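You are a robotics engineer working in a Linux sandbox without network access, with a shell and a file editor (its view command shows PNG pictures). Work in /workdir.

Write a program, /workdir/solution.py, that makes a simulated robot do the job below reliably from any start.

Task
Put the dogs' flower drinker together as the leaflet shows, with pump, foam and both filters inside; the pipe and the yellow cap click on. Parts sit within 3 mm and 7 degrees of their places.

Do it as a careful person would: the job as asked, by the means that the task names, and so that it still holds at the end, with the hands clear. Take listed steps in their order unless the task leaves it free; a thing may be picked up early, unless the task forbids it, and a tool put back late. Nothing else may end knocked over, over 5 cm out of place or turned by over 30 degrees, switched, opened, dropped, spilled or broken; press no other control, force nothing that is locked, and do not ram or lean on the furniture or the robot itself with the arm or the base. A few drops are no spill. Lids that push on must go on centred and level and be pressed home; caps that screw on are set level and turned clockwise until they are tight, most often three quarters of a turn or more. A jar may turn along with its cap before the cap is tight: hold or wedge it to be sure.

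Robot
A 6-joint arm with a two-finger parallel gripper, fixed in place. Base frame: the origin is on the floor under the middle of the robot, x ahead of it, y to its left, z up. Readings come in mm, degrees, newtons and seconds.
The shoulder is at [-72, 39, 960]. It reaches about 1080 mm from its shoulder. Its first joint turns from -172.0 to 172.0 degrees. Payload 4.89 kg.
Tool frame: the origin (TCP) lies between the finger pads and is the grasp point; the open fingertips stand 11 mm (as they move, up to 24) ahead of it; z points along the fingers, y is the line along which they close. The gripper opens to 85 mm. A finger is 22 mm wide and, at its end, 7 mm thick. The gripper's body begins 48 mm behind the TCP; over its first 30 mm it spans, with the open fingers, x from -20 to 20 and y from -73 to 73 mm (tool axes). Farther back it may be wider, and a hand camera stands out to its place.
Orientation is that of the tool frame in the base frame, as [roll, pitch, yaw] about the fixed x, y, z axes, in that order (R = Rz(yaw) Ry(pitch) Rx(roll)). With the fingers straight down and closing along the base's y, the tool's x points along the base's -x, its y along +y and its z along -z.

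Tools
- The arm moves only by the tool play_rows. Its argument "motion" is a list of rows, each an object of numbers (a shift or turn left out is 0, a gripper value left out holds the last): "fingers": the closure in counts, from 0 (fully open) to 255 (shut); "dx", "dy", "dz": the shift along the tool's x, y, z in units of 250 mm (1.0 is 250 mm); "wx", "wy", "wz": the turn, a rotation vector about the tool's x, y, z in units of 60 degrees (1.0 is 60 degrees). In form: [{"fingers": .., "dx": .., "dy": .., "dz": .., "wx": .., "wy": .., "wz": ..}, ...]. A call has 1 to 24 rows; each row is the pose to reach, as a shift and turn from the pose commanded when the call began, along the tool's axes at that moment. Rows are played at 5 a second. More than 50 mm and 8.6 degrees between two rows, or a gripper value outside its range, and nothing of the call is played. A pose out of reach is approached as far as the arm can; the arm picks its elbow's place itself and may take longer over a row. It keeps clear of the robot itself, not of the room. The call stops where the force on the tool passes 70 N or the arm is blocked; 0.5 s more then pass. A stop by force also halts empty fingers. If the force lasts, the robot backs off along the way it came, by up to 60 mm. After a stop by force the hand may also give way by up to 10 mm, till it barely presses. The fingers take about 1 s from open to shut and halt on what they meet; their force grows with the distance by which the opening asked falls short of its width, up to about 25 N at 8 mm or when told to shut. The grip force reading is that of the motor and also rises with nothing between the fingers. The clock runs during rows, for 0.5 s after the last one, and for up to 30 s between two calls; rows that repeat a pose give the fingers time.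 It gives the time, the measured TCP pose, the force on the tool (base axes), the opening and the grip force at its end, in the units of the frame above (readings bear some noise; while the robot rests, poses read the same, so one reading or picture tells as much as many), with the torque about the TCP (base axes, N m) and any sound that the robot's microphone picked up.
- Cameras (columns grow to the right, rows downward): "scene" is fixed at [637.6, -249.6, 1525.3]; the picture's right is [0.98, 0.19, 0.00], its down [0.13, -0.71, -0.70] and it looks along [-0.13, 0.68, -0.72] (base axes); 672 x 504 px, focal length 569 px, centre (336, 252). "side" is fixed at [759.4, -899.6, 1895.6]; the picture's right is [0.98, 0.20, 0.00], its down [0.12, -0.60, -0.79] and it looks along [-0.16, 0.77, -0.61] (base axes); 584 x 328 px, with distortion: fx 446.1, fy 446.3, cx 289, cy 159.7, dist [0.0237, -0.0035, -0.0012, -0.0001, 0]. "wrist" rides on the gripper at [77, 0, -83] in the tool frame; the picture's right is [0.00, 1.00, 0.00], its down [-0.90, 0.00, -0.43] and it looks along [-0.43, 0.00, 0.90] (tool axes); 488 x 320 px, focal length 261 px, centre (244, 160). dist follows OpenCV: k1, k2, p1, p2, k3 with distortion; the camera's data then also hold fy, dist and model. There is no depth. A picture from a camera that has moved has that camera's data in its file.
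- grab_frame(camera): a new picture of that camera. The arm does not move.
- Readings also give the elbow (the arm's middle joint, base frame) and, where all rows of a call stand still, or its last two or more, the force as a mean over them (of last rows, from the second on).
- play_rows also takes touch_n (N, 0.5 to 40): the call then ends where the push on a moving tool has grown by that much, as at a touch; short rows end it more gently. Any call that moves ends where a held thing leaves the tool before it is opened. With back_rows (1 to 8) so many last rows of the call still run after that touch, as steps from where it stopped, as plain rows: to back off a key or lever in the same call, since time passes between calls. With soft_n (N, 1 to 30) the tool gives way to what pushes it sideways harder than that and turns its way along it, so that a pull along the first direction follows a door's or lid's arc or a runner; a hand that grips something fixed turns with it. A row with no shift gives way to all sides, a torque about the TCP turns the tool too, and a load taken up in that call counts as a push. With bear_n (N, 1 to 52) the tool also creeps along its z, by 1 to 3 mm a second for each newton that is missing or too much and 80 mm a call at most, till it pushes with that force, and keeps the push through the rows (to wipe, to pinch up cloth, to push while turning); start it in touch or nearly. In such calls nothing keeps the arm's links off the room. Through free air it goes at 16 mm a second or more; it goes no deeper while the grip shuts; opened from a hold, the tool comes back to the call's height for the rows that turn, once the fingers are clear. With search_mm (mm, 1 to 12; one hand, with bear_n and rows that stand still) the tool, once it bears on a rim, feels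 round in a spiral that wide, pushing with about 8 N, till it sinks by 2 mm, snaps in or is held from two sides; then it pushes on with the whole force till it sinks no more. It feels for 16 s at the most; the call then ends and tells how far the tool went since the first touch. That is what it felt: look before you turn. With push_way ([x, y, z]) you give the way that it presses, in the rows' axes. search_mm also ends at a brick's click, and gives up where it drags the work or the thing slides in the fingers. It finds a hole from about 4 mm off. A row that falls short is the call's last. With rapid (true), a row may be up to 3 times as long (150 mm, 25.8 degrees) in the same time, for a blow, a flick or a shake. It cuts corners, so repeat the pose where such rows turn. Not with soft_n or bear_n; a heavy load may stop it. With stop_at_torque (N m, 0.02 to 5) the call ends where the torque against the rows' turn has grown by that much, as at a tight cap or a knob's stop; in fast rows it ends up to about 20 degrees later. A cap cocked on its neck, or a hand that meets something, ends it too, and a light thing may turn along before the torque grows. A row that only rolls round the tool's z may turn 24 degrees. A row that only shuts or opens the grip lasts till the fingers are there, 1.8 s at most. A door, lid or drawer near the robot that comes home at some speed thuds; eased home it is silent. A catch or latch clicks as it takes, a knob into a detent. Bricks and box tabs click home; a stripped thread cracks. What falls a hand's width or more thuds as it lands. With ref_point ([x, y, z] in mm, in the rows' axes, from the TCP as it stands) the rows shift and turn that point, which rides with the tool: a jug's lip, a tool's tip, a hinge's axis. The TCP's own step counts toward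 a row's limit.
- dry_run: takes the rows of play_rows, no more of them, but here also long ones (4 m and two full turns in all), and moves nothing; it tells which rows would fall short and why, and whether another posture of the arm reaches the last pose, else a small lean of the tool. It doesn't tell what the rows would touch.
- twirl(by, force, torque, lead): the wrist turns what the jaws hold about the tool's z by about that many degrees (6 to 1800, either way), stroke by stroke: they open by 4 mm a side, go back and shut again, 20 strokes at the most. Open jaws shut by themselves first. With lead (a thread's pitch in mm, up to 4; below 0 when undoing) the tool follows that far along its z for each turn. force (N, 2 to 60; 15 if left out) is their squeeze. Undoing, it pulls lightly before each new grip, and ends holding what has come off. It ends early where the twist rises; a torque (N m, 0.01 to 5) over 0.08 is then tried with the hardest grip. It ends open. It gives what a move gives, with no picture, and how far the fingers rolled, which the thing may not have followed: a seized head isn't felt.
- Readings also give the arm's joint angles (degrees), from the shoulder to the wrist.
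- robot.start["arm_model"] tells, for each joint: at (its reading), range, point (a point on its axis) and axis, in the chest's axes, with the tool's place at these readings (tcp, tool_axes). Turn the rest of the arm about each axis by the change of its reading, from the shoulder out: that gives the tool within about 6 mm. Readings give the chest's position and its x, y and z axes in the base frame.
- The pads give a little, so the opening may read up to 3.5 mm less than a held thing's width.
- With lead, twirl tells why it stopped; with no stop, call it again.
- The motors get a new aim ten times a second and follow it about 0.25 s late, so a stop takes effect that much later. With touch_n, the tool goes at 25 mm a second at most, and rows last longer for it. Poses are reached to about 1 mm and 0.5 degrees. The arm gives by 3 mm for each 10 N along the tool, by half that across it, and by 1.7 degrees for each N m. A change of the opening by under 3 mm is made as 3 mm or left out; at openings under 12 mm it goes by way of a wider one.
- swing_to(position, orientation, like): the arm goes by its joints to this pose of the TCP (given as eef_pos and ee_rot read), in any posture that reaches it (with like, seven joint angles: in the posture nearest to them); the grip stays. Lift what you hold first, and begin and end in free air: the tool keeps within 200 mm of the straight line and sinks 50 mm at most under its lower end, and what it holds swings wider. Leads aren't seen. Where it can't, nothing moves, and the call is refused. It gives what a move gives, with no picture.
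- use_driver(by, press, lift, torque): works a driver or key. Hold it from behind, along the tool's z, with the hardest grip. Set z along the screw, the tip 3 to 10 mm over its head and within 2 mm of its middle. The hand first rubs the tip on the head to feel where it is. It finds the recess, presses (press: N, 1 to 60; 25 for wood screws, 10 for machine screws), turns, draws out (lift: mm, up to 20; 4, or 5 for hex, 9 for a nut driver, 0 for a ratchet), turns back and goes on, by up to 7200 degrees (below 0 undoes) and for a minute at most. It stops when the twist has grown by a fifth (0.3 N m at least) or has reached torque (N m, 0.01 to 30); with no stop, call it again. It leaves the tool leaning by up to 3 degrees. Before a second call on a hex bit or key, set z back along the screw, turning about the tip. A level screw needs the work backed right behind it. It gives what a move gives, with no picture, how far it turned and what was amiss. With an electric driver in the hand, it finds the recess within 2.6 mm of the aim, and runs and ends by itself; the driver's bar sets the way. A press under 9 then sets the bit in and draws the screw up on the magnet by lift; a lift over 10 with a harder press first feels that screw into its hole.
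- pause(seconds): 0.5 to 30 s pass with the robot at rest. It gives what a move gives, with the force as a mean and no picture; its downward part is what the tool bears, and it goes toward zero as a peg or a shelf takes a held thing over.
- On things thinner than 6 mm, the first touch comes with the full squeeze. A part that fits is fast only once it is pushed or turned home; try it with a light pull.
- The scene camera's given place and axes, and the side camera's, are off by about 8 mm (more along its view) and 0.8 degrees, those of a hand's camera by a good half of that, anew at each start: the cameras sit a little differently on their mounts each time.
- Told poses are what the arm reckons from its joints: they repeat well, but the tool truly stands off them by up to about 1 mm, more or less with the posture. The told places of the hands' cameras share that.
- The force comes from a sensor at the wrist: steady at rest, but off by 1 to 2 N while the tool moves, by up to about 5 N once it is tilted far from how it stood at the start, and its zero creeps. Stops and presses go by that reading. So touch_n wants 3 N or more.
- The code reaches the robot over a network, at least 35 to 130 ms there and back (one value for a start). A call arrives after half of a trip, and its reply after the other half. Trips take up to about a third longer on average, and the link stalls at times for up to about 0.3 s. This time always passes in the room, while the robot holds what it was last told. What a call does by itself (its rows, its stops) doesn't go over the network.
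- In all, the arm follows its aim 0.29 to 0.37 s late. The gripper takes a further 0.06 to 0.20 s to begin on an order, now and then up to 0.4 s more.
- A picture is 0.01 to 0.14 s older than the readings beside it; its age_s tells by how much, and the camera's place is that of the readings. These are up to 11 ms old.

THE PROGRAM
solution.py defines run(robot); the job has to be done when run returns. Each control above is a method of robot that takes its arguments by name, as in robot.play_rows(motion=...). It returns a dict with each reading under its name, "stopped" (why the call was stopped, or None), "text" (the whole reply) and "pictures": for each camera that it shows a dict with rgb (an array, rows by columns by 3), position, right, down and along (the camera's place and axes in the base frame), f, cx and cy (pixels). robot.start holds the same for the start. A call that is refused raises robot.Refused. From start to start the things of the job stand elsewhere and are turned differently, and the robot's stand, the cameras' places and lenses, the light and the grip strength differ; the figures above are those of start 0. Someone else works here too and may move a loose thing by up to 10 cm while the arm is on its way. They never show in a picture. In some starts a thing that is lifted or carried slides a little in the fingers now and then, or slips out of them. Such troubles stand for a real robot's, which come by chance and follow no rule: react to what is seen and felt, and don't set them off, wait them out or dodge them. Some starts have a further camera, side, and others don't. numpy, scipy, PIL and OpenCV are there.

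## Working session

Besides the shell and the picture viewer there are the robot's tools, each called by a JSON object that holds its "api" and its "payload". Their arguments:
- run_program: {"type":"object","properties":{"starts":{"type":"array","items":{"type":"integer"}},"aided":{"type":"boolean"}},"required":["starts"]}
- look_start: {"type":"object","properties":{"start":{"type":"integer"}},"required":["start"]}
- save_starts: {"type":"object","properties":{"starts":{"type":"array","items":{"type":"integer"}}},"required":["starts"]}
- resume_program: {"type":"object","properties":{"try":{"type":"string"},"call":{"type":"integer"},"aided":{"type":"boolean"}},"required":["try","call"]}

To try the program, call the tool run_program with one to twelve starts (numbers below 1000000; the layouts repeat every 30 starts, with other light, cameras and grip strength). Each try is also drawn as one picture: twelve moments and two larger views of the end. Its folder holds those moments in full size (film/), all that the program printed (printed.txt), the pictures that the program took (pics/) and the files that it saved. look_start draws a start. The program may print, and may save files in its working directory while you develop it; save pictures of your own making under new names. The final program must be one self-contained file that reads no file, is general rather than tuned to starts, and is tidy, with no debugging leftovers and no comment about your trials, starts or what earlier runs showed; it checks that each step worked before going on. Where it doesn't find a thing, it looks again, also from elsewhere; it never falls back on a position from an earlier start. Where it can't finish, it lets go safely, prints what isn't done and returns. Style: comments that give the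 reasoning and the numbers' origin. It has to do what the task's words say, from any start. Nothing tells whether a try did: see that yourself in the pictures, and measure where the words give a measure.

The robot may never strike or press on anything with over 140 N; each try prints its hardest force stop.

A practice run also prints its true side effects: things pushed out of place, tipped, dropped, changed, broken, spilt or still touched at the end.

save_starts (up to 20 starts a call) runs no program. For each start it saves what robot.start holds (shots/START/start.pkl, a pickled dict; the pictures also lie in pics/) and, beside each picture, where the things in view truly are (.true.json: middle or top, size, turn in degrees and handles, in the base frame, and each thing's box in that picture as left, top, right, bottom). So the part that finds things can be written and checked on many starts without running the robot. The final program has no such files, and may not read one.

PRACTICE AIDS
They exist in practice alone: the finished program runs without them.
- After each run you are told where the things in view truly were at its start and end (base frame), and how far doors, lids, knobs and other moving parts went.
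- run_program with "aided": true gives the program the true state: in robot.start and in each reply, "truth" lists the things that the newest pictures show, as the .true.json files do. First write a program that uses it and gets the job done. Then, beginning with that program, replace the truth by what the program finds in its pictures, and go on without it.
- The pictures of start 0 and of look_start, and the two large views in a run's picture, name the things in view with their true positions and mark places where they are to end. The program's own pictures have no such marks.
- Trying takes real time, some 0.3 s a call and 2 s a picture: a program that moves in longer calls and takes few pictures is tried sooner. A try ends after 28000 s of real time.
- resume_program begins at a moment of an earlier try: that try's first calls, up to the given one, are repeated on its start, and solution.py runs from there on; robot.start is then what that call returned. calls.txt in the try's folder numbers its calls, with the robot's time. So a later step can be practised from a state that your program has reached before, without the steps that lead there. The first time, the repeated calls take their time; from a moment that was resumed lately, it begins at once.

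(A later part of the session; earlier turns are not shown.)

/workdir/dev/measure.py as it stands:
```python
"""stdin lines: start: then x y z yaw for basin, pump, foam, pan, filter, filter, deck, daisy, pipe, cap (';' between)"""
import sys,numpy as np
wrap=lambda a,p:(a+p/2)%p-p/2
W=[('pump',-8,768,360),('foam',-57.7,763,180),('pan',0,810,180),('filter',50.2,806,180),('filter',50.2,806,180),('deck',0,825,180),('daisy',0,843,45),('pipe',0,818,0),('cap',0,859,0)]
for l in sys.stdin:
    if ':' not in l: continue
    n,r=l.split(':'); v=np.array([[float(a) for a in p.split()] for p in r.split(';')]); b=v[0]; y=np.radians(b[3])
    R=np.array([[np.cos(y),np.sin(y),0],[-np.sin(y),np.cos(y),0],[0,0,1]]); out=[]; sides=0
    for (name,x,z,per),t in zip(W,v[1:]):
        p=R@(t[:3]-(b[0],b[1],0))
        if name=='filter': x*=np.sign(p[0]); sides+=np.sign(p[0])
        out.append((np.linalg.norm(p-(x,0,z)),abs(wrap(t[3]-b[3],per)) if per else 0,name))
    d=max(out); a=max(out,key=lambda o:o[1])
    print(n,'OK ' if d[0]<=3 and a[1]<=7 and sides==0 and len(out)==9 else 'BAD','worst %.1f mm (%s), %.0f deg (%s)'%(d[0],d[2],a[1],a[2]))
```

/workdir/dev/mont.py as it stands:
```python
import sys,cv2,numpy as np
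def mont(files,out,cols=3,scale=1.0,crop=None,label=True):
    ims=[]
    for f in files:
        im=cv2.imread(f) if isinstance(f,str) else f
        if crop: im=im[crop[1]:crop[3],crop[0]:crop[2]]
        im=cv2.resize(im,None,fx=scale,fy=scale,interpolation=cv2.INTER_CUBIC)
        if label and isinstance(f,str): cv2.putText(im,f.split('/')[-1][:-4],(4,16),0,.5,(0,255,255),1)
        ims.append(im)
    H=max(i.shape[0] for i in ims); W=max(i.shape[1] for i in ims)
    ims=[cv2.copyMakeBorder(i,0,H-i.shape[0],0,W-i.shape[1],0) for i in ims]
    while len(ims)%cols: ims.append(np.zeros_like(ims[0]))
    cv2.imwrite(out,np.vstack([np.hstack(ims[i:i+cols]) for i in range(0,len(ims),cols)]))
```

View /tmp/m1.png

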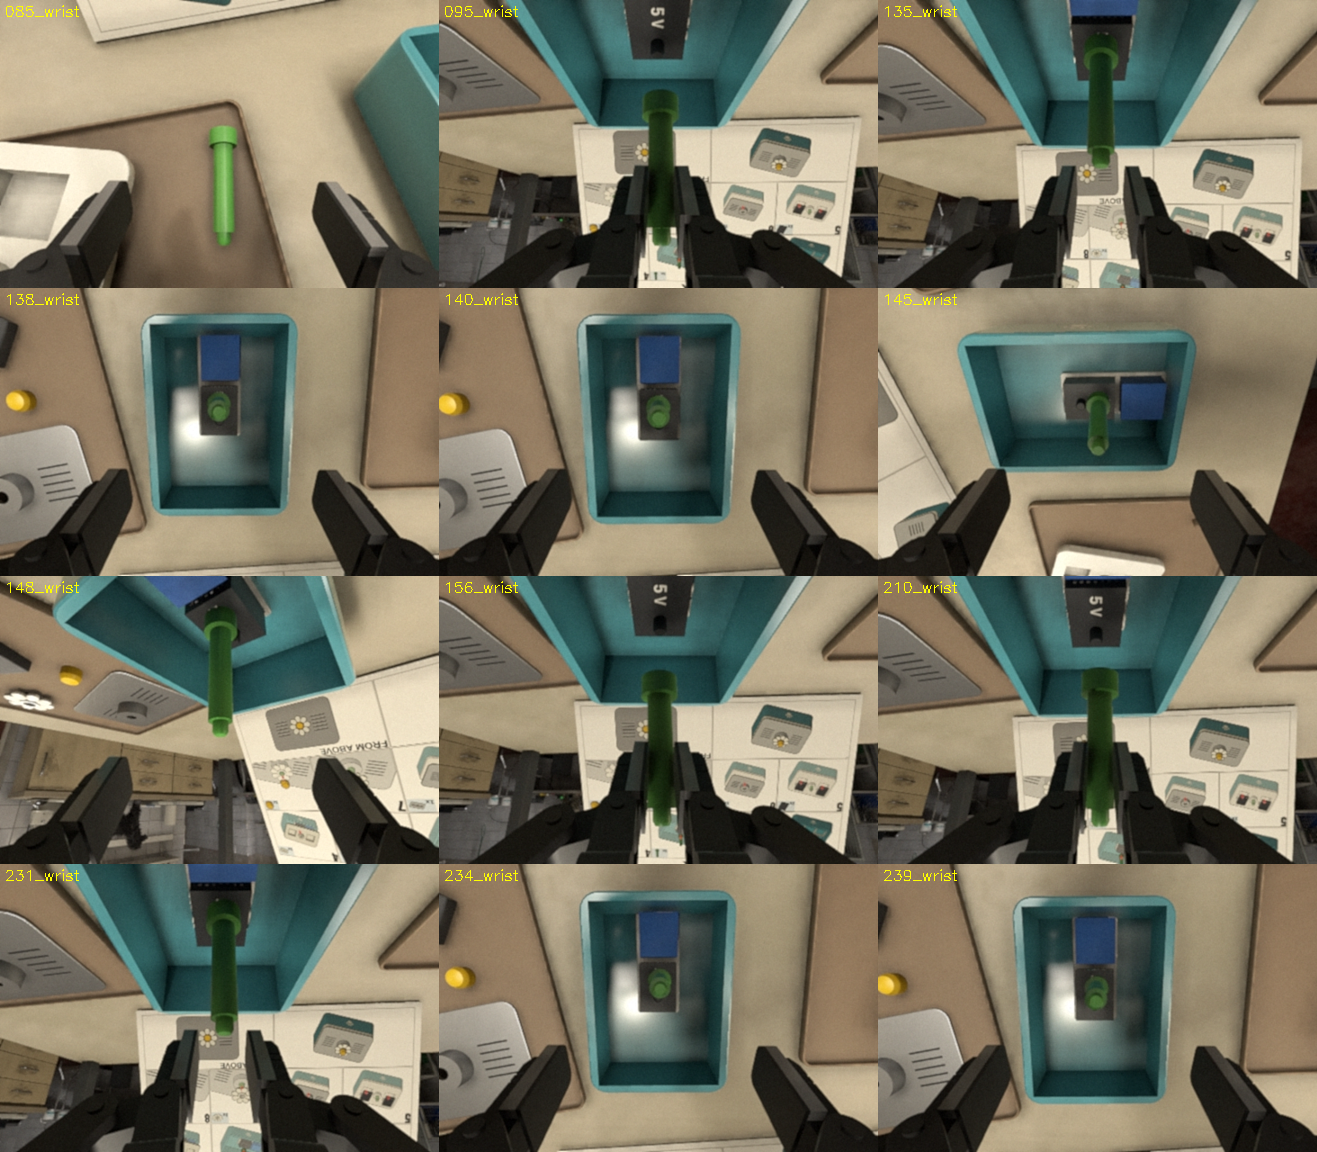

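{"api": "run_program", "payload": {"starts": [4072,4073,4074,4075,4076,4077,4078,4079,4080,4086]}}

```text
start 4072: the program ran to its end; ended at 399 s after 221 calls; force stops 0; side effects: none; picture: runs/055_start4072/film.png
truly, at the start (base frame, mm): drinker basin middle [710.0, 500.0, 771.0], turned 140.0 degrees; drinker pump middle [356.0, 642.0, 764.0], turned 165.0 degrees; filter foam middle [429.0, 551.0, 759.0], turned -166.0 degrees; filter pan middle [527.0, 697.0, 760.0], turned -45.0 degrees; charcoal filter middle [786.0, 256.0, 751.0], turned -58.0 degrees; charcoal filter middle [845.0, 290.0, 751.0], turned 56.0 degrees; drinking deck middle [985.0, 267.0, 755.0], turned -58.0 degrees; daisy ring middle [866.0, 211.0, 751.0], turned 34.0 degrees; riser pipe middle [645.0, 636.0, 753.0], turned 40.0 degrees; spout cap middle [867.0, 139.0, 752.0], turned 4.0 degrees; drinker parts tray middle [484.0, 654.0, 748.0], turned -45.0 degrees
truly, at the end (base frame, mm): drinker basin middle [710.0, 500.0, 771.0], turned 140.0 degrees; drinker pump middle [717.0, 495.0, 768.0], turned 140.0 degrees; filter foam middle [753.0, 463.0, 763.0], turned 140.0 degrees; filter pan middle [710.0, 500.0, 810.0], turned -40.0 degrees; charcoal filter middle [672.0, 532.0, 806.0], turned -41.0 degrees; charcoal filter middle [748.0, 468.0, 806.0], turned -40.0 degrees; drinking deck middle [711.0, 500.0, 825.0], turned -40.0 degrees; daisy ring middle [711.0, 500.0, 843.0], turned 50.0 degrees; riser pipe middle [711.0, 500.0, 818.0], turned -123.0 degrees; spout cap middle [711.0, 500.0, 859.0], turned 29.0 degrees; drinker leaflet middle [828.0, 725.0, 873.0], turned -48.0 degrees; drinker parts tray middle [484.0, 654.0, 748.0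], turned -45.0 degrees; drinker parts tray middle [921.0, 228.0, 746.0], turned -58.0 degrees
The drinker is put together.

start 4073: the program ran to its end; ended at 450 s after 220 calls; force stops 0; side effects: none; picture: runs/055_start4073/film.png
truly, at the start (base frame, mm): drinker basin middle [682.0, 312.0, 771.0], turned 105.0 degrees; drinker pump middle [387.0, 523.0, 764.0], turned 149.0 degrees; filter foam middle [457.0, 455.0, 759.0], turned 21.0 degrees; filter pan middle [527.0, 555.0, 760.0], turned -45.0 degrees; charcoal filter middle [735.0, 115.0, 751.0], turned 28.0 degrees; charcoal filter middle [815.0, 43.0, 751.0], turned 19.0 degrees; drinking deck middle [963.0, 127.0, 755.0], turned -62.0 degrees; daisy ring middle [891.0, 4.0, 751.0], turned -62.0 degrees; riser pipe middle [384.0, 428.0, 753.0], turned -55.0 degrees; spout cap middle [787.0, 125.0, 752.0], turned 171.0 degrees
truly, at the end (base frame, mm): drinker basin middle [682.0, 312.0, 771.0], turned 105.0 degrees; drinker pump middle [684.0, 304.0, 768.0], turned 106.0 degrees; filter foam middle [697.0, 257.0, 763.0], turned 105.0 degrees; filter pan middle [682.0, 312.0, 810.0], turned -75.0 degrees; charcoal filter middle [669.0, 360.0, 806.0], turned 105.0 degrees; charcoal filter middle [696.0, 264.0, 806.0], turned 105.0 degrees; drinking deck middle [682.0, 312.0, 825.0], turned -74.0 degrees; daisy ring middle [682.0, 312.0, 843.0], turned -33.0 degrees; riser pipe middle [682.0, 312.0, 818.0], turned -163.0 degrees; spout cap middle [682.0, 312.0, 859.0], turned -163.0 degrees; drinker leaflet middle [905.0, 529.0, 873.0], turned -48.0 degrees; drinker parts tray middle [484.0, 513.0, 748.0], turned -45.0 degrees; drinker parts tray middle [896.0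, 92.0, 746.0], turned -62.0 degrees
Trying again: the fingers got no good hold of the pump.
The drinker is put together.

start 4074: the program ran to its end; ended at 440 s after 243 calls; force stops 0; side effects: none; picture: runs/055_start4074/film.png
truly, at the start (base frame, mm): drinker basin middle [734.0, 502.0, 771.0], turned -108.0 degrees; drinker pump middle [345.0, 625.0, 764.0], turned 13.0 degrees; filter foam middle [460.0, 562.0, 759.0], turned -43.0 degrees; filter pan middle [515.0, 693.0, 760.0], turned -41.0 degrees; charcoal filter middle [777.0, 261.0, 751.0], turned 37.0 degrees; charcoal filter middle [878.0, 253.0, 751.0], turned 40.0 degrees; drinking deck middle [982.0, 291.0, 755.0], turned -50.0 degrees; daisy ring middle [816.0, 191.0, 751.0], turned -173.0 degrees; riser pipe middle [504.0, 493.0, 753.0], turned -121.0 degrees; spout cap middle [863.0, 122.0, 752.0], turned 64.0 degrees
truly, at the end (base frame, mm): drinker basin middle [734.0, 502.0, 771.0], turned -108.0 degrees; drinker pump middle [736.0, 509.0, 768.0], turned -108.0 degrees; filter foam middle [752.0, 556.0, 763.0], turned -108.0 degrees; filter pan middle [733.0, 502.0, 810.0], turned -108.0 degrees; charcoal filter middle [717.0, 454.0, 806.0], turned 72.0 degrees; charcoal filter middle [748.0, 549.0, 806.0], turned 73.0 degrees; drinking deck middle [733.0, 502.0, 825.0], turned -109.0 degrees; daisy ring middle [733.0, 501.0, 843.0], turned -153.0 degrees; riser pipe middle [733.0, 502.0, 818.0], turned -119.0 degrees; spout cap middle [733.0, 502.0, 859.0], turned 106.0 degrees; drinker leaflet middle [924.0, 657.0, 873.0], turned -45.0 degrees; drinker parts tray middle [476.0, 648.0, 748.0], turned -41.0 degrees; drinker parts tray middle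 [925.0, 243.0, 746.0], turned -50.0 degrees
Trying again: the pump has moved.
Trying again: the daisy does not sit right.
The drinker is put together.

start 4075: the program ran to its end; ended at 425 s after 208 calls; force stops 0; side effects: none; picture: runs/055_start4075/film.png
truly, at the start (base frame, mm): drinker basin middle [649.0, 509.0, 771.0], turned -41.0 degrees; drinker pump middle [404.0, 549.0, 764.0], turned -75.0 degrees; filter foam middle [334.0, 628.0, 759.0], turned 77.0 degrees; filter pan middle [421.0, 780.0, 760.0], turned 41.0 degrees; charcoal filter middle [847.0, 202.0, 751.0], turned -23.0 degrees; charcoal filter middle [740.0, 210.0, 751.0], turned -122.0 degrees; drinking deck middle [897.0, 329.0, 755.0], turned -50.0 degrees; daisy ring middle [794.0, 266.0, 751.0], turned 33.0 degrees; riser pipe middle [450.0, 583.0, 756.0], turned 132.0 degrees; spout cap middle [784.0, 396.0, 752.0], turned -21.0 degrees
truly, at the end (base frame, mm): drinker basin middle [649.0, 509.0, 771.0], turned -41.0 degrees; drinker pump middle [643.0, 513.0, 768.0], turned -41.0 degrees; filter foam middle [605.0, 547.0, 763.0], turned -41.0 degrees; filter pan middle [649.0, 508.0, 810.0], turned -41.0 degrees; charcoal filter middle [610.0, 541.0, 806.0], turned -41.0 degrees; charcoal filter middle [687.0, 475.0, 806.0], turned 139.0 degrees; drinking deck middle [649.0, 507.0, 825.0], turned -41.0 degrees; daisy ring middle [649.0, 508.0, 843.0], turned 49.0 degrees; riser pipe middle [649.0, 508.0, 818.0], turned -155.0 degrees; spout cap middle [649.0, 508.0, 859.0], turned 53.0 degrees; drinker leaflet middle [834.0, 753.0, 873.0], turned -50.0 degrees; drinker parts tray middle [430.0, 703.0, 748.0], turned -47.0 degrees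; drinker parts tray middle [840.0, 281.0, 746.0], turned -50.0 degrees
The drinker is put together.

start 4076: the program ran to its end; ended at 463 s after 224 calls; force stops 0; side effects: none; picture: runs/055_start4076/film.png
truly, at the start (base frame, mm): drinker basin middle [729.0, 443.0, 771.0], turned 2.0 degrees; drinker pump middle [384.0, 586.0, 764.0], turned 33.0 degrees; filter foam middle [476.0, 509.0, 759.0], turned -119.0 degrees; filter pan middle [525.0, 673.0, 760.0], turned 145.0 degrees; charcoal filter middle [779.0, 221.0, 751.0], turned 12.0 degrees; charcoal filter middle [716.0, 169.0, 751.0], turned 69.0 degrees; drinking deck middle [927.0, 237.0, 755.0], turned -46.0 degrees; daisy ring middle [894.0, 99.0, 751.0], turned -46.0 degrees; riser pipe middle [510.0, 475.0, 753.0], turned -144.0 degrees; spout cap middle [837.0, 181.0, 752.0], turned 172.0 degrees
truly, at the end (base frame, mm): drinker basin middle [729.0, 443.0, 771.0], turned 2.0 degrees; drinker pump middle [721.0, 443.0, 768.0], turned 4.0 degrees; filter foam middle [672.0, 440.0, 763.0], turned -177.0 degrees; filter pan middle [728.0, 444.0, 810.0], turned -178.0 degrees; charcoal filter middle [678.0, 442.0, 806.0], turned 2.0 degrees; charcoal filter middle [778.0, 446.0, 806.0], turned 2.0 degrees; drinking deck middle [728.0, 444.0, 825.0], turned 1.0 degrees; daisy ring middle [729.0, 444.0, 843.0], turned -42.0 degrees; riser pipe middle [729.0, 443.0, 818.0], turned 137.0 degrees; spout cap middle [729.0, 443.0, 859.0], turned -162.0 degrees; drinker leaflet middle [855.0, 668.0, 873.0], turned -51.0 degrees; drinker parts tray middle [873.0, 184.0, 746.0], turned -46.0 degrees; drinker parts tray middle [485.0, 605.0, 748.0], turned -50.0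 degrees
Trying again: the daisy does not sit right.
The drinker is put together.

start 4077: the program ran to its end; ended at 485 s after 235 calls; force stops 0; side effects: none; picture: runs/055_start4077/film.png
truly, at the start (base frame, mm): drinker basin middle [559.0, 257.0, 771.0], turned -115.0 degrees; drinker pump middle [265.0, 470.0, 764.0], turned 54.0 degrees; filter foam middle [338.0, 429.0, 759.0], turned -129.0 degrees; filter pan middle [387.0, 539.0, 760.0], turned -40.0 degrees; charcoal filter middle [683.0, 129.0, 751.0], turned 19.0 degrees; charcoal filter middle [687.0, 41.0, 751.0], turned -49.0 degrees; drinking deck middle [833.0, 140.0, 755.0], turned -49.0 degrees; daisy ring middle [793.0, 4.0, 751.0], turned -49.0 degrees; riser pipe middle [388.0, 374.0, 753.0], turned 51.0 degrees; spout cap middle [748.0, 73.0, 752.0], turned 126.0 degrees; drinker parts tray middle [777.0, 90.0, 746.0], turned -49.0 degrees
truly, at the end (base frame, mm): drinker basin middle [558.0, 258.0, 771.0], turned -115.0 degrees; drinker pump middle [561.0, 265.0, 768.0], turned -115.0 degrees; filter foam middle [583.0, 310.0, 763.0], turned -115.0 degrees; filter pan middle [557.0, 258.0, 810.0], turned -115.0 degrees; charcoal filter middle [537.0, 212.0, 806.0], turned 65.0 degrees; charcoal filter middle [578.0, 303.0, 806.0], turned 65.0 degrees; drinking deck middle [557.0, 257.0, 825.0], turned -115.0 degrees; daisy ring middle [558.0, 258.0, 843.0], turned -24.0 degrees; riser pipe middle [558.0, 258.0, 818.0], turned 174.0 degrees; spout cap middle [558.0, 258.0, 859.0], turned 144.0 degrees; drinker parts tray middle [777.0, 90.0, 746.0], turned -49.0 degrees; drinker leaflet middle [798.0, 504.0, 873.0], turned -54.0 degrees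; drinker parts tray middle [349.0, 493.0, 748.0], turned -40.0 degrees
Trying again: a move was stopped in row 13: the held thing left the tool; the commanded pose is now the measured one.
Trying again: the deck does not sit right.
The drinker is put together.

start 4078: the program ran to its end; ended at 437 s after 218 calls; force stops 0; side effects: none; picture: runs/055_start4078/film.png
truly, at the start (base frame, mm): drinker basin middle [746.0, 381.0, 771.0], turned 38.0 degrees; drinker pump middle [364.0, 565.0, 764.0], turned 31.0 degrees; filter foam middle [450.0, 530.0, 759.0], turned -54.0 degrees; filter pan middle [513.0, 626.0, 760.0], turned -45.0 degrees; charcoal filter middle [749.0, 186.0, 751.0], turned -46.0 degrees; charcoal filter middle [816.0, 158.0, 751.0], turned 115.0 degrees; drinking deck middle [941.0, 240.0, 755.0], turned -46.0 degrees; daisy ring middle [907.0, 102.0, 751.0], turned -46.0 degrees; riser pipe middle [624.0, 508.0, 749.0], turned -135.0 degrees; spout cap middle [805.0, 281.0, 752.0], turned 42.0 degrees; drinker parts tray middle [470.0, 583.0, 748.0], turned -45.0 degrees
truly, at the end (base frame, mm): drinker basin middle [746.0, 381.0, 771.0], turned 38.0 degrees; drinker pump middle [740.0, 376.0, 768.0], turned 38.0 degrees; filter foam middle [701.0, 346.0, 763.0], turned -142.0 degrees; filter pan middle [746.0, 381.0, 810.0], turned -142.0 degrees; charcoal filter middle [785.0, 412.0, 806.0], turned 38.0 degrees; charcoal filter middle [706.0, 350.0, 806.0], turned -142.0 degrees; drinking deck middle [745.0, 381.0, 825.0], turned 37.0 degrees; daisy ring middle [746.0, 381.0, 843.0], turned -54.0 degrees; riser pipe middle [746.0, 381.0, 818.0], turned -168.0 degrees; spout cap middle [746.0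, 381.0, 859.0], turned 61.0 degrees; drinker leaflet middle [946.0, 566.0, 873.0], turned -46.0 degrees; drinker parts tray middle [887.0, 187.0, 746.0], turned -46.0 degrees; drinker parts tray middle [470.0, 583.0, 748.0], turned -45.0 degrees
The drinker is put together.

start 4079: the program ran to its end; ended at 378 s after 202 calls; force stops 0; side effects: none; picture: runs/055_start4079/film.png
truly, at the start (base frame, mm): drinker basin middle [537.0, 261.0, 771.0], turned 151.0 degrees; drinker pump middle [254.0, 470.0, 764.0], turned 101.0 degrees; filter foam middle [303.0, 373.0, 759.0], turned 144.0 degrees; filter pan middle [386.0, 534.0, 760.0], turned 158.0 degrees; charcoal filter middle [653.0, 123.0, 751.0], turned 37.0 degrees; charcoal filter middle [690.0, 74.0, 751.0], turned -50.0 degrees; drinking deck middle [818.0, 127.0, 755.0], turned -49.0 degrees; daisy ring middle [736.0, -53.0, 751.0], turned 14.0 degrees; riser pipe middle [392.0, 378.0, 753.0], turned -23.0 degrees; spout cap middle [743.0, 51.0, 752.0], turned 140.0 degrees; drinker parts tray middle [762.0, 78.0, 746.0], turned -49.0 degrees; drinker leaflet middle [786.0, 520.0, 873.0], turned -44.0 degrees
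truly, at the end (base frame, mm): drinker basin middle [537.0, 261.0, 771.0], turned 151.0 degrees; drinker pump middle [544.0, 258.0, 768.0], turned 151.0 degrees; filter foam middle [588.0, 234.0, 763.0], turned -29.0 degrees; filter pan middle [538.0, 262.0, 810.0], turned 151.0 degrees; charcoal filter middle [493.0, 286.0, 806.0], turned 151.0 degrees; charcoal filter middle [581.0, 238.0, 806.0], turned -29.0 degrees; drinking deck middle [539.0, 262.0, 825.0], turned -29.0 degrees; daisy ring middle [538.0, 262.0, 843.0], turned 61.0 degrees; riser pipe middle [538.0, 262.0, 818.0], turned -154.0 degrees; spout cap middle [538.0, 262.0, 859.0], turned 167.0 degrees; drinker parts tray middle [368.0, 476.0, 748.0], turned -41.0 degrees; drinker parts tray middle [762.0, 78.0, 746.0], turned -49.0 degrees; drinker leaflet middle [786.0, 520.0, 873.0], turned -44.0 degrees
The drinker is put together.

start 4080: the program ran to its end; ended at 484 s after 238 calls; force stops 0; side effects: none; picture: runs/055_start4080/film.png
truly, at the start (base frame, mm): drinker basin middle [589.0, 459.0, 771.0], turned 49.0 degrees; drinker pump middle [213.0, 604.0, 764.0], turned -78.0 degrees; filter foam middle [410.0, 597.0, 759.0], turned 98.0 degrees; filter pan middle [335.0, 728.0, 760.0], turned 51.0 degrees; charcoal filter middle [668.0, 311.0, 751.0], turned -145.0 degrees; charcoal filter middle [671.0, 217.0, 751.0], turned -52.0 degrees; drinking deck middle [822.0, 307.0, 755.0], turned -52.0 degrees; daisy ring middle [745.0, 192.0, 751.0], turned -146.0 degrees; riser pipe middle [478.0, 673.0, 755.0], turned -46.0 degrees; spout cap middle [708.0, 139.0, 752.0], turned -75.0 degrees; drinker parts tray middle [328.0, 652.0, 748.0], turned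 -44.0 degrees
truly, at the end (base frame, mm): drinker basin middle [588.0, 458.0, 771.0], turned 49.0 degrees; drinker pump middle [584.0, 453.0, 768.0], turned 49.0 degrees; filter foam middle [550.0, 416.0, 763.0], turned 49.0 degrees; filter pan middle [590.0, 458.0, 810.0], turned 49.0 degrees; charcoal filter middle [622.0, 496.0, 806.0], turned -130.0 degrees; charcoal filter middle [556.0, 421.0, 806.0], turned 49.0 degrees; drinking deck middle [590.0, 459.0, 825.0], turned 48.0 degrees; daisy ring middle [589.0, 459.0, 843.0], turned -133.0 degrees; riser pipe middle [589.0, 459.0, 818.0], turned -110.0 degrees; spout cap middle [589.0, 459.0, 859.0], turned -46.0 degrees; drinker leaflet middle [678.0, 719.0, 873.0], turned -44.0 degrees; drinker parts tray middle [763.0, 261.0, 746.0], turned -52.0 degrees; drinker parts tray middle [328.0, 652.0, 748.0], turned -44.0 degrees
Trying again: the daisy has moved.
The drinker is put together.

start 4086: the program ran to its end; ended at 362 s after 199 calls; force stops 0; side effects: none; picture: runs/055_start4086/film.png
truly, at the start (base frame, mm): drinker basin middle [613.0, 483.0, 771.0], turned -37.0 degrees; drinker pump middle [285.0, 622.0, 764.0], turned 67.0 degrees; filter foam middle [358.0, 540.0, 759.0], turned 50.0 degrees; filter pan middle [457.0, 680.0, 760.0], turned 122.0 degrees; charcoal filter middle [641.0, 270.0, 751.0], turned -80.0 degrees; charcoal filter middle [705.0, 219.0, 751.0], turned -53.0 degrees; drinking deck middle [858.0, 307.0, 755.0], turned -53.0 degrees; daisy ring middle [744.0, 143.0, 751.0], turned -115.0 degrees; riser pipe middle [416.0, 569.0, 753.0], turned 126.0 degrees; spout cap middle [743.0, 305.0, 752.0], turned -123.0 degrees; drinker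 parts tray middle [414.0, 654.0, 748.0], turned -45.0 degrees; teal t-shirt middle [203.0, 905.0, 786.0], its own corners (two of the hem, then the upper outer ends) [[242.0, 805.0, 742.0], [233.0, 841.0, 741.0], [300.0, 865.0, 770.0], [289.0, 855.0, 744.0]], the middle of its top edge [177.0, 962.0, 819.0], 13% lying open
truly, at the end (base frame, mm): drinker basin middle [613.0, 483.0, 771.0], turned -37.0 degrees; drinker pump middle [607.0, 488.0, 768.0], turned -36.0 degrees; filter foam middle [567.0, 517.0, 763.0], turned -37.0 degrees; filter pan middle [613.0, 484.0, 810.0], turned 143.0 degrees; charcoal filter middle [653.0, 453.0, 806.0], turned 143.0 degrees; charcoal filter middle [573.0, 514.0, 806.0], turned -37.0 degrees; drinking deck middle [613.0, 484.0, 825.0], turned -37.0 degrees; daisy ring middle [613.0, 483.0, 843.0], turned -81.0 degrees; riser pipe middle [613.0, 483.0, 818.0], turned -163.0 degrees; spout cap middle [613.0, 483.0, 859.0], turned -105.0 degrees; drinker leaflet middle [847.0, 649.0, 873.0], turned -43.0 degrees; drinker parts tray middle [414.0, 654.0, 748.0], turned -45.0 degrees; drinker parts tray middle [798.0, 262.0, 746.0], turned -53.0 degrees
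The drinker is put together.
```

```bash
cd /workdir && python3 dev/measure.py <<'E'
4072: 710 500 771 140;717 495 768 140;753 463 763 140;710 500 810 -40;672 532 806 -41;748 468 806 -40;711 500 825 -40;711 500 843 50;711 500 818 0;711 500 859 0
4073: 682 312 771 105;684 304 768 106;697 257 763 105;682 312 810 -75;669 360 806 105;696 264 806 105;682 312 825 -74;682 312 843 -33;682 312 818 0;682 312 859 0
4074: 734 502 771 -108;736 509 768 -108;752 556 763 -108;733 502 810 -108;717 454 806 72;748 549 806 73;733 502 825 -109;733 501 843 -153;733 502 818 0;733 502 859 0
4075: 649 509 771 -41;643 513 768 -41;605 547 763 -41;649 508 810 -41;610 541 806 -41;687 475 806 139;649 507 825 -41;649 508 843 49;649 508 818 0;649 508 859 0
4076: 729 443 771 2;721 443 768 4;672 440 763 -177;728 444 810 -178;678 442 806 2;778 446 806 2;728 444 825 1;729 444 843 -42;729 443 818 0;729 443 859 0
4077: 558 258 771 -115;561 265 768 -115;583 310 763 -115;557 258 810 -115;537 212 806 65;578 303 806 65;557 257 825 -115;558 258 843 -24;558 258 818 0;558 258 859 0
4078: 746 381 771 38;740 376 768 38;701 346 763 -142;746 381 810 -142;785 412 806 38;706 350 806 -142;745 381 825 37;746 381 843 -54;746 381 818 0;746 381 859 0
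4079: 537 261 771 151;544 258 768 151;588 234 763 -29;538 262 810 151;493 286 806 151;581 238 806 -29;539 262 825 -29;538 262 843 61;538 262 818 0;538 262 859 0
4080: 588 458 771 49;584 453 768 49;550 416 763 49;590 458 810 49;622 496 806 -130;556 421 806 49;590 459 825 48;589 459 843 -133;589 459 818 0;589 459 859 0
4086: 613 483 771 -37;607 488 768 -36;567 517 763 -37;613 484 810 143;653 453 806 143;573 514 806 -37;613 484 825 -37;613 483 843 -81;613 483 818 0;613 483 859 0
E
cmp solution.py dev/solution_053.py && cmp solution.py runs/055_start4086/solution.py && echo same; python3 - <<'E'
import sys; sys.path[:0]=['/workdir/dev']
import cv2,glob
from mont import mont
ims=[cv2.imread(f)[600:,655:1265] for f in sorted(glob.glob('/workdir/runs/055_*/film.png'))]
mont(ims,'/tmp/m2.png',cols=4,scale=0.55)
E
```

```text
4072 OK  worst 1.2 mm (foam), 1 deg (filter)
4073 OK  worst 1.1 mm (filter), 3 deg (daisy)
4074 OK  worst 1.7 mm (filter), 1 deg (filter)
4075 OK  worst 2.0 mm (deck), 0 deg (pump)
4076 OK  worst 1.7 mm (filter), 2 deg (pump)
4077 OK  worst 1.4 mm (deck), 1 deg (daisy)
4078 OK  worst 1.0 mm (deck), 2 deg (daisy)
4079 OK  worst 2.2 mm (deck), 0 deg (pump)
4080 OK  worst 2.2 mm (deck), 2 deg (daisy)
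4086 OK  worst 1.0 mm (pan), 1 deg (pump)
same
```

View /tmp/m2.png

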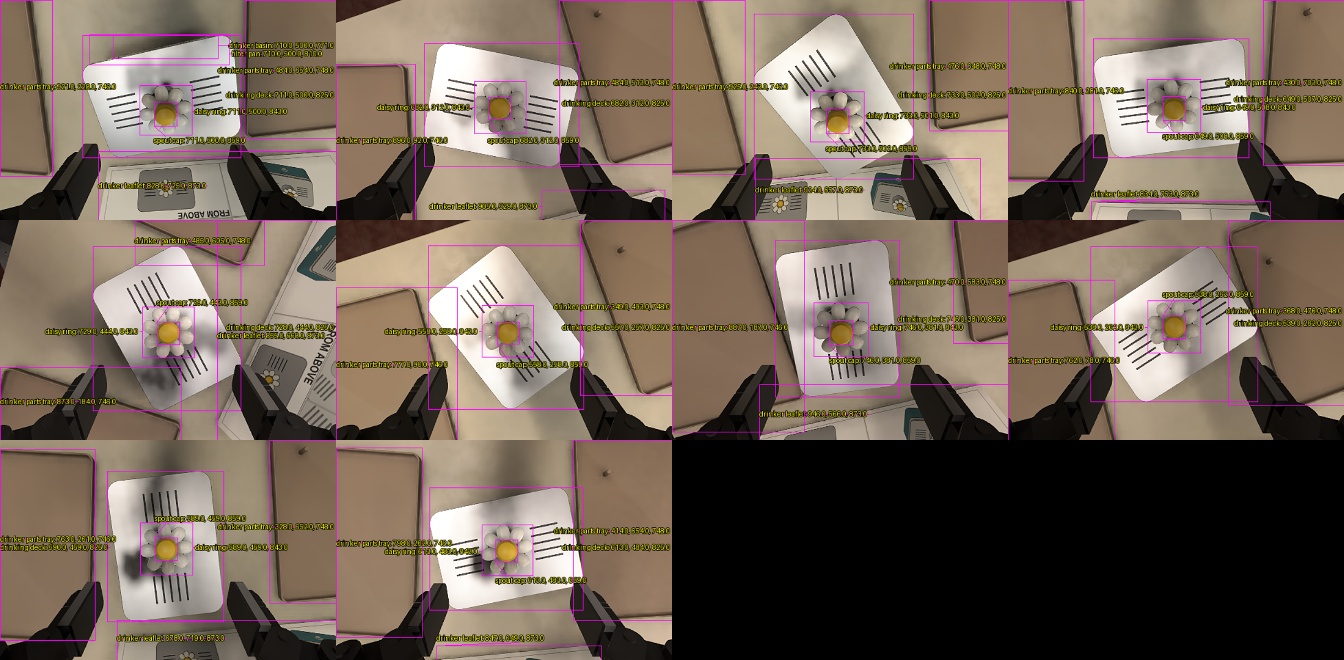

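{"api": "run_program", "payload": {"starts": [4081,4082,4083,4084,4085,4087,4088,4089]}}

```text
start 4081: the program ran to its end; ended at 380 s after 202 calls; force stops 0; side effects: none; picture: runs/056_start4081/film.png
truly, at the start (base frame, mm): drinker basin middle [647.0, 409.0, 771.0], turned -95.0 degrees; drinker pump middle [294.0, 528.0, 764.0], turned 51.0 degrees; filter foam middle [354.0, 522.0, 759.0], turned -35.0 degrees; filter pan middle [406.0, 662.0, 760.0], turned -98.0 degrees; charcoal filter middle [709.0, 225.0, 751.0], turned 144.0 degrees; charcoal filter middle [774.0, 171.0, 751.0], turned -169.0 degrees; drinking deck middle [876.0, 239.0, 755.0], turned -46.0 degrees; daisy ring middle [841.0, 102.0, 751.0], turned -46.0 degrees; riser pipe middle [452.0, 490.0, 753.0], turned 46.0 degrees; spout cap middle [723.0, 119.0, 752.0], turned -109.0 degrees; drinker parts tray middle [394.0, 605.0, 748.0], turned -35.0 degrees; teal t-shirt middle [203.0, 835.0, 786.0], its own corners (two of the hem, then the upper outer ends) [[242.0, 734.0, 742.0], [233.0, 770.0, 741.0], [300.0, 794.0, 770.0], [289.0, 784.0, 744.0]], the middle of its top edge [177.0, 891.0, 819.0], 13% lying open
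truly, at the end (base frame, mm): drinker basin middle [647.0, 409.0, 771.0], turned -95.0 degrees; drinker pump middle [648.0, 417.0, 768.0], turned -95.0 degrees; filter foam middle [651.0, 466.0, 763.0], turned -95.0 degrees; filter pan middle [648.0, 409.0, 810.0], turned -95.0 degrees; charcoal filter middle [643.0, 358.0, 806.0], turned -95.0 degrees; charcoal filter middle [651.0, 458.0, 806.0], turned -95.0 degrees; drinking deck middle [648.0, 409.0, 825.0], turned -95.0 degrees; daisy ring middle [648.0, 408.0, 843.0], turned -51.0 degrees; riser pipe middle [647.0, 409.0, 818.0], turned -161.0 degrees; spout cap middle [647.0, 409.0, 859.0], turned -73.0 degrees; drinker leaflet middle [831.0, 600.0, 873.0], turned -41.0 degrees; drinker parts tray middle [821.0, 187.0, 746.0], turned -46.0 degrees; drinker parts tray middle [394.0, 605.0, 748.0], turned -35.0 degrees
The drinker is put together.

start 4082: the program ran to its end; ended at 416 s after 215 calls; force stops 0; side effects: none; picture: runs/056_start4082/film.png
truly, at the start (base frame, mm): drinker basin middle [629.0, 411.0, 771.0], turned -60.0 degrees; drinker pump middle [319.0, 566.0, 764.0], turned 135.0 degrees; filter foam middle [379.0, 507.0, 759.0], turned 33.0 degrees; filter pan middle [471.0, 662.0, 760.0], turned -42.0 degrees; charcoal filter middle [724.0, 253.0, 751.0], turned -24.0 degrees; charcoal filter middle [757.0, 178.0, 751.0], turned 50.0 degrees; drinking deck middle [893.0, 262.0, 755.0], turned -48.0 degrees; daisy ring middle [854.0, 126.0, 751.0], turned -48.0 degrees; riser pipe middle [442.0, 469.0, 753.0], turned -151.0 degrees; spout cap middle [677.0, 205.0, 752.0], turned -166.0 degrees; drinker parts tray middle [430.0, 618.0, 748.0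], turned -42.0 degrees
truly, at the end (base frame, mm): drinker basin middle [629.0, 411.0, 771.0], turned -60.0 degrees; drinker pump middle [625.0, 418.0, 768.0], turned -61.0 degrees; filter foam middle [601.0, 461.0, 763.0], turned 120.0 degrees; filter pan middle [629.0, 412.0, 810.0], turned -60.0 degrees; charcoal filter middle [604.0, 456.0, 806.0], turned 120.0 degrees; charcoal filter middle [654.0, 368.0, 806.0], turned 120.0 degrees; drinking deck middle [629.0, 412.0, 825.0], turned -61.0 degrees; daisy ring middle [629.0, 412.0, 843.0], turned -16.0 degrees; riser pipe middle [629.0, 411.0, 818.0], turned -126.0 degrees; spout cap middle [629.0, 411.0, 859.0], turned -157.0 degrees; drinker leaflet middle [811.0, 714.0, 873.0], turned -34.0 degrees; drinker parts tray middle [837.0, 212.0, 746.0], turned -48.0 degrees; drinker parts tray middle [430.0, 618.0, 748.0], turned -42.0 degrees
The drinker is put together.

start 4083: the program ran to its end; ended at 518 s after 249 calls; force stops 0; side effects: none; picture: runs/056_start4083/film.png
truly, at the start (base frame, mm): drinker basin middle [555.0, 416.0, 771.0], turned -138.0 degrees; drinker pump middle [248.0, 602.0, 764.0], turned -171.0 degrees; filter foam middle [312.0, 466.0, 759.0], turned -99.0 degrees; filter pan middle [385.0, 626.0, 760.0], turned -45.0 degrees; charcoal filter middle [712.0, 177.0, 751.0], turned -136.0 degrees; charcoal filter middle [628.0, 137.0, 751.0], turned 51.0 degrees; drinking deck middle [796.0, 240.0, 755.0], turned -53.0 degrees; daisy ring middle [745.0, 108.0, 751.0], turned -53.0 degrees; riser pipe middle [393.0, 455.0, 753.0], turned -129.0 degrees; spout cap middle [660.0, 241.0, 752.0], turned -16.0 degrees
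truly, at the end (base frame, mm): drinker basin middle [555.0, 416.0, 771.0], turned -138.0 degrees; drinker pump middle [561.0, 421.0, 768.0], turned -138.0 degrees; filter foam middle [597.0, 455.0, 763.0], turned -137.0 degrees; filter pan middle [556.0, 416.0, 810.0], turned -137.0 degrees; charcoal filter middle [518.0, 382.0, 806.0], turned -137.0 degrees; charcoal filter middle [592.0, 450.0, 806.0], turned 43.0 degrees; drinking deck middle [556.0, 416.0, 825.0], turned 42.0 degrees; daisy ring middle [555.0, 416.0, 843.0], turned -47.0 degrees; riser pipe middle [555.0, 416.0, 818.0], turned -114.0 degrees; spout cap middle [555.0, 416.0, 859.0], turned 6.0 degrees; drinker leaflet middle [674.0, 685.0, 873.0], turned -45.0 degrees; drinker parts tray middle [343.0, 583.0, 748.0], turned -45.0 degrees; drinker parts tray middle [736.0, 195.0, 746.0], turned -53.0 degrees
Trying again: the pan did not go home.
The drinker is put together.

start 4084: the program ran to its end; ended at 448 s after 217 calls; force stops 0; side effects: none; picture: runs/056_start4084/film.png
truly, at the start (base frame, mm): drinker basin middle [731.0, 441.0, 771.0], turned -25.0 degrees; drinker pump middle [400.0, 567.0, 764.0], turned -45.0 degrees; filter foam middle [470.0, 513.0, 759.0], turned 47.0 degrees; filter pan middle [562.0, 661.0, 760.0], turned -45.0 degrees; charcoal filter middle [818.0, 265.0, 751.0], turned -142.0 degrees; charcoal filter middle [877.0, 178.0, 751.0], turned 128.0 degrees; drinking deck middle [969.0, 290.0, 755.0], turned -37.0 degrees; daisy ring middle [957.0, 149.0, 751.0], turned -37.0 degrees; riser pipe middle [514.0, 583.0, 753.0], turned 134.0 degrees; spout cap middle [859.0, 117.0, 752.0], turned 73.0 degrees
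truly, at the end (base frame, mm): drinker basin middle [730.0, 438.0, 771.0], turned -26.0 degrees; drinker pump middle [723.0, 441.0, 768.0], turned -26.0 degrees; filter foam middle [678.0, 464.0, 763.0], turned -26.0 degrees; filter pan middle [730.0, 437.0, 810.0], turned -26.0 degrees; charcoal filter middle [775.0, 416.0, 806.0], turned -25.0 degrees; charcoal filter middle [686.0, 459.0, 806.0], turned 154.0 degrees; drinking deck middle [731.0, 437.0, 825.0], turned -25.0 degrees; daisy ring middle [731.0, 437.0, 843.0], turned -25.0 degrees; riser pipe middle [730.0, 437.0, 818.0], turned -165.0 degrees; spout cap middle [730.0, 437.0, 859.0], turned 76.0 degrees; drinker leaflet middle [921.0, 674.0, 873.0], turned -38.0 degrees; drinker parts tray middle [924.0, 229.0, 746.0], turned -37.0 degrees; drinker parts tray middle [520.0, 619.0, 748.0], turned -45.0 degrees
The drinker is put together.

start 4085: the program ran to its end; ended at 470 s after 224 calls; force stops 0; side effects: none; picture: runs/056_start4085/film.png
truly, at the start (base frame, mm): drinker basin middle [552.0, 394.0, 771.0], turned 96.0 degrees; drinker pump middle [285.0, 604.0, 764.0], turned 38.0 degrees; filter foam middle [320.0, 558.0, 759.0], turned 117.0 degrees; filter pan middle [380.0, 689.0, 760.0], turned 150.0 degrees; charcoal filter middle [630.0, 230.0, 751.0], turned -73.0 degrees; charcoal filter middle [690.0, 181.0, 751.0], turned -175.0 degrees; drinking deck middle [797.0, 255.0, 755.0], turned -45.0 degrees; daisy ring middle [754.0, 121.0, 751.0], turned -114.0 degrees; riser pipe middle [376.0, 505.0, 753.0], turned 177.0 degrees; spout cap middle [677.0, 83.0, 752.0], turned 96.0 degrees; teal t-shirt middle [132.0, 835.0, 786.0], its own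 corners (two of the hem, then the upper outer ends) [[172.0, 734.0, 742.0], [162.0, 770.0, 741.0], [229.0, 794.0, 770.0], [219.0, 784.0, 744.0]], the middle of its top edge [106.0, 891.0, 819.0], 13% lying open; drinker parts tray middle [351.0, 612.0, 748.0], turned -48.0 degrees
truly, at the end (base frame, mm): drinker basin middle [550.0, 393.0, 771.0], turned 96.0 degrees; drinker pump middle [550.0, 385.0, 768.0], turned 97.0 degrees; filter foam middle [556.0, 336.0, 763.0], turned 96.0 degrees; filter pan middle [550.0, 392.0, 810.0], turned 96.0 degrees; charcoal filter middle [545.0, 441.0, 806.0], turned -85.0 degrees; charcoal filter middle [554.0, 342.0, 806.0], turned -84.0 degrees; drinking deck middle [550.0, 392.0, 825.0], turned -85.0 degrees; daisy ring middle [549.0, 392.0, 843.0], turned -84.0 degrees; riser pipe middle [549.0, 393.0, 818.0], turned -126.0 degrees; spout cap middle [549.0, 393.0, 859.0], turned 97.0 degrees; drinker leaflet middle [783.0, 595.0, 873.0], turned -41.0 degrees; drinker parts tray middle [745.0, 201.0, 746.0], turned -45.0 degrees; drinker parts tray middle [351.0, 612.0, 748.0], turned -48.0 degrees
Trying again: the fingers got no good hold of the pan.
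The drinker is put together.

start 4087: the program ran to its end; ended at 371 s after 210 calls; force stops 0; side effects: none; picture: runs/056_start4087/film.png
truly, at the start (base frame, mm): drinker basin middle [572.0, 409.0, 771.0], turned 17.0 degrees; drinker pump middle [245.0, 572.0, 764.0], turned -128.0 degrees; filter foam middle [313.0, 432.0, 759.0], turned -27.0 degrees; filter pan middle [385.0, 626.0, 760.0], turned -45.0 degrees; charcoal filter middle [649.0, 227.0, 751.0], turned 41.0 degrees; charcoal filter middle [642.0, 147.0, 751.0], turned -45.0 degrees; drinking deck middle [782.0, 254.0, 755.0], turned -45.0 degrees; daisy ring middle [750.0, 116.0, 751.0], turned -45.0 degrees; riser pipe middle [392.0, 492.0, 753.0], turned -10.0 degrees; spout cap middle [667.0, 91.0, 752.0], turned -136.0 degrees; drinker parts tray middle [343.0, 583.0, 748.0], turned -45.0 degrees
truly, at the end (base frame, mm): drinker basin middle [572.0, 409.0, 771.0], turned 17.0 degrees; drinker pump middle [564.0, 407.0, 768.0], turned 17.0 degrees; filter foam middle [517.0, 393.0, 763.0], turned 17.0 degrees; filter pan middle [572.0, 410.0, 810.0], turned 17.0 degrees; charcoal filter middle [620.0, 425.0, 806.0], turned 18.0 degrees; charcoal filter middle [525.0, 395.0, 806.0], turned 17.0 degrees; drinking deck middle [572.0, 410.0, 825.0], turned 17.0 degrees; daisy ring middle [572.0, 410.0, 843.0], turned -29.0 degrees; riser pipe middle [572.0, 410.0, 818.0], turned -150.0 degrees; spout cap middle [572.0, 410.0, 859.0], turned -110.0 degrees; drinker leaflet middle [703.0, 658.0, 873.0], turned -52.0 degrees; drinker parts tray middle [729.0, 201.0, 746.0], turned -45.0 degrees; drinker parts tray middle [343.0, 583.0, 748.0], turned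 -45.0 degrees
The drinker is put together.

start 4088: the program ran to its end; ended at 388 s after 212 calls; force stops 0; side effects: none; picture: runs/056_start4088/film.png
truly, at the start (base frame, mm): drinker basin middle [567.0, 489.0, 771.0], turned -170.0 degrees; drinker pump middle [295.0, 683.0, 764.0], turned 85.0 degrees; filter foam middle [315.0, 596.0, 759.0], turned 46.0 degrees; filter pan middle [410.0, 779.0, 760.0], turned 145.0 degrees; charcoal filter middle [703.0, 303.0, 751.0], turned 169.0 degrees; charcoal filter middle [663.0, 227.0, 751.0], turned 64.0 degrees; drinking deck middle [824.0, 350.0, 755.0], turned -43.0 degrees; daisy ring middle [786.0, 212.0, 751.0], turned -26.0 degrees; riser pipe middle [429.0, 584.0, 753.0], turned -141.0 degrees; spout cap middle [637.0, 333.0, 752.0], turned -131.0 degrees; drinker parts tray middle [772.0, 296.0, 746.0], turned -43.0 degrees
truly, at the end (base frame, mm): drinker basin middle [567.0, 489.0, 771.0], turned -170.0 degrees; drinker pump middle [574.0, 491.0, 768.0], turned -170.0 degrees; filter foam middle [623.0, 499.0, 763.0], turned 10.0 degrees; filter pan middle [566.0, 489.0, 810.0], turned -170.0 degrees; charcoal filter middle [615.0, 497.0, 806.0], turned -170.0 degrees; charcoal filter middle [517.0, 481.0, 806.0], turned 11.0 degrees; drinking deck middle [566.0, 489.0, 825.0], turned 10.0 degrees; daisy ring middle [566.0, 490.0, 843.0], turned 10.0 degrees; riser pipe middle [566.0, 489.0, 818.0], turned -119.0 degrees; spout cap middle [566.0, 489.0, 859.0], turned -64.0 degrees; drinker leaflet middle [799.0, 725.0, 873.0], turned -49.0 degrees; drinker parts tray middle [772.0, 296.0, 746.0], turned -43.0 degrees; drinker parts tray middle [378.0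, 708.0, 748.0], turned -34.0 degrees
The drinker is put together.

start 4089: the program ran to its end; ended at 396 s after 218 calls; force stops 0; side effects: none; picture: runs/056_start4089/film.png
truly, at the start (base frame, mm): drinker basin middle [567.0, 423.0, 771.0], turned -171.0 degrees; drinker pump middle [259.0, 584.0, 764.0], turned -25.0 degrees; filter foam middle [330.0, 494.0, 759.0], turned 137.0 degrees; filter pan middle [368.0, 629.0, 760.0], turned -39.0 degrees; charcoal filter middle [618.0, 193.0, 751.0], turned -50.0 degrees; charcoal filter middle [711.0, 189.0, 751.0], turned -158.0 degrees; drinking deck middle [813.0, 232.0, 755.0], turned -50.0 degrees; daisy ring middle [652.0, 128.0, 751.0], turned 142.0 degrees; riser pipe middle [371.0, 441.0, 753.0], turned 54.0 degrees; spout cap middle [747.0, 86.0, 752.0], turned -66.0 degrees; drinker parts tray middle [330.0, 582.0, 748.0], turned -39.0 degrees
truly, at the end (base frame, mm): drinker basin middle [567.0, 423.0, 771.0], turned -171.0 degrees; drinker pump middle [574.0, 425.0, 768.0], turned -170.0 degrees; filter foam middle [623.0, 432.0, 763.0], turned 10.0 degrees; filter pan middle [567.0, 423.0, 810.0], turned 9.0 degrees; charcoal filter middle [517.0, 415.0, 806.0], turned 9.0 degrees; charcoal filter middle [616.0, 432.0, 806.0], turned -170.0 degrees; drinking deck middle [567.0, 423.0, 825.0], turned 9.0 degrees; daisy ring middle [567.0, 424.0, 843.0], turned 144.0 degrees; riser pipe middle [567.0, 423.0, 818.0], turned 166.0 degrees; spout cap middle [567.0, 423.0, 859.0], turned -31.0 degrees; drinker leaflet middle [736.0, 600.0, 873.0], turned -45.0 degrees; drinker parts tray middle [330.0, 582.0, 748.0], turned -39.0 degrees; drinker parts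 tray middle [755.0, 184.0, 746.0], turned -50.0 degrees
Trying again: the fingers met something at the pipe.
The drinker is put together.
```

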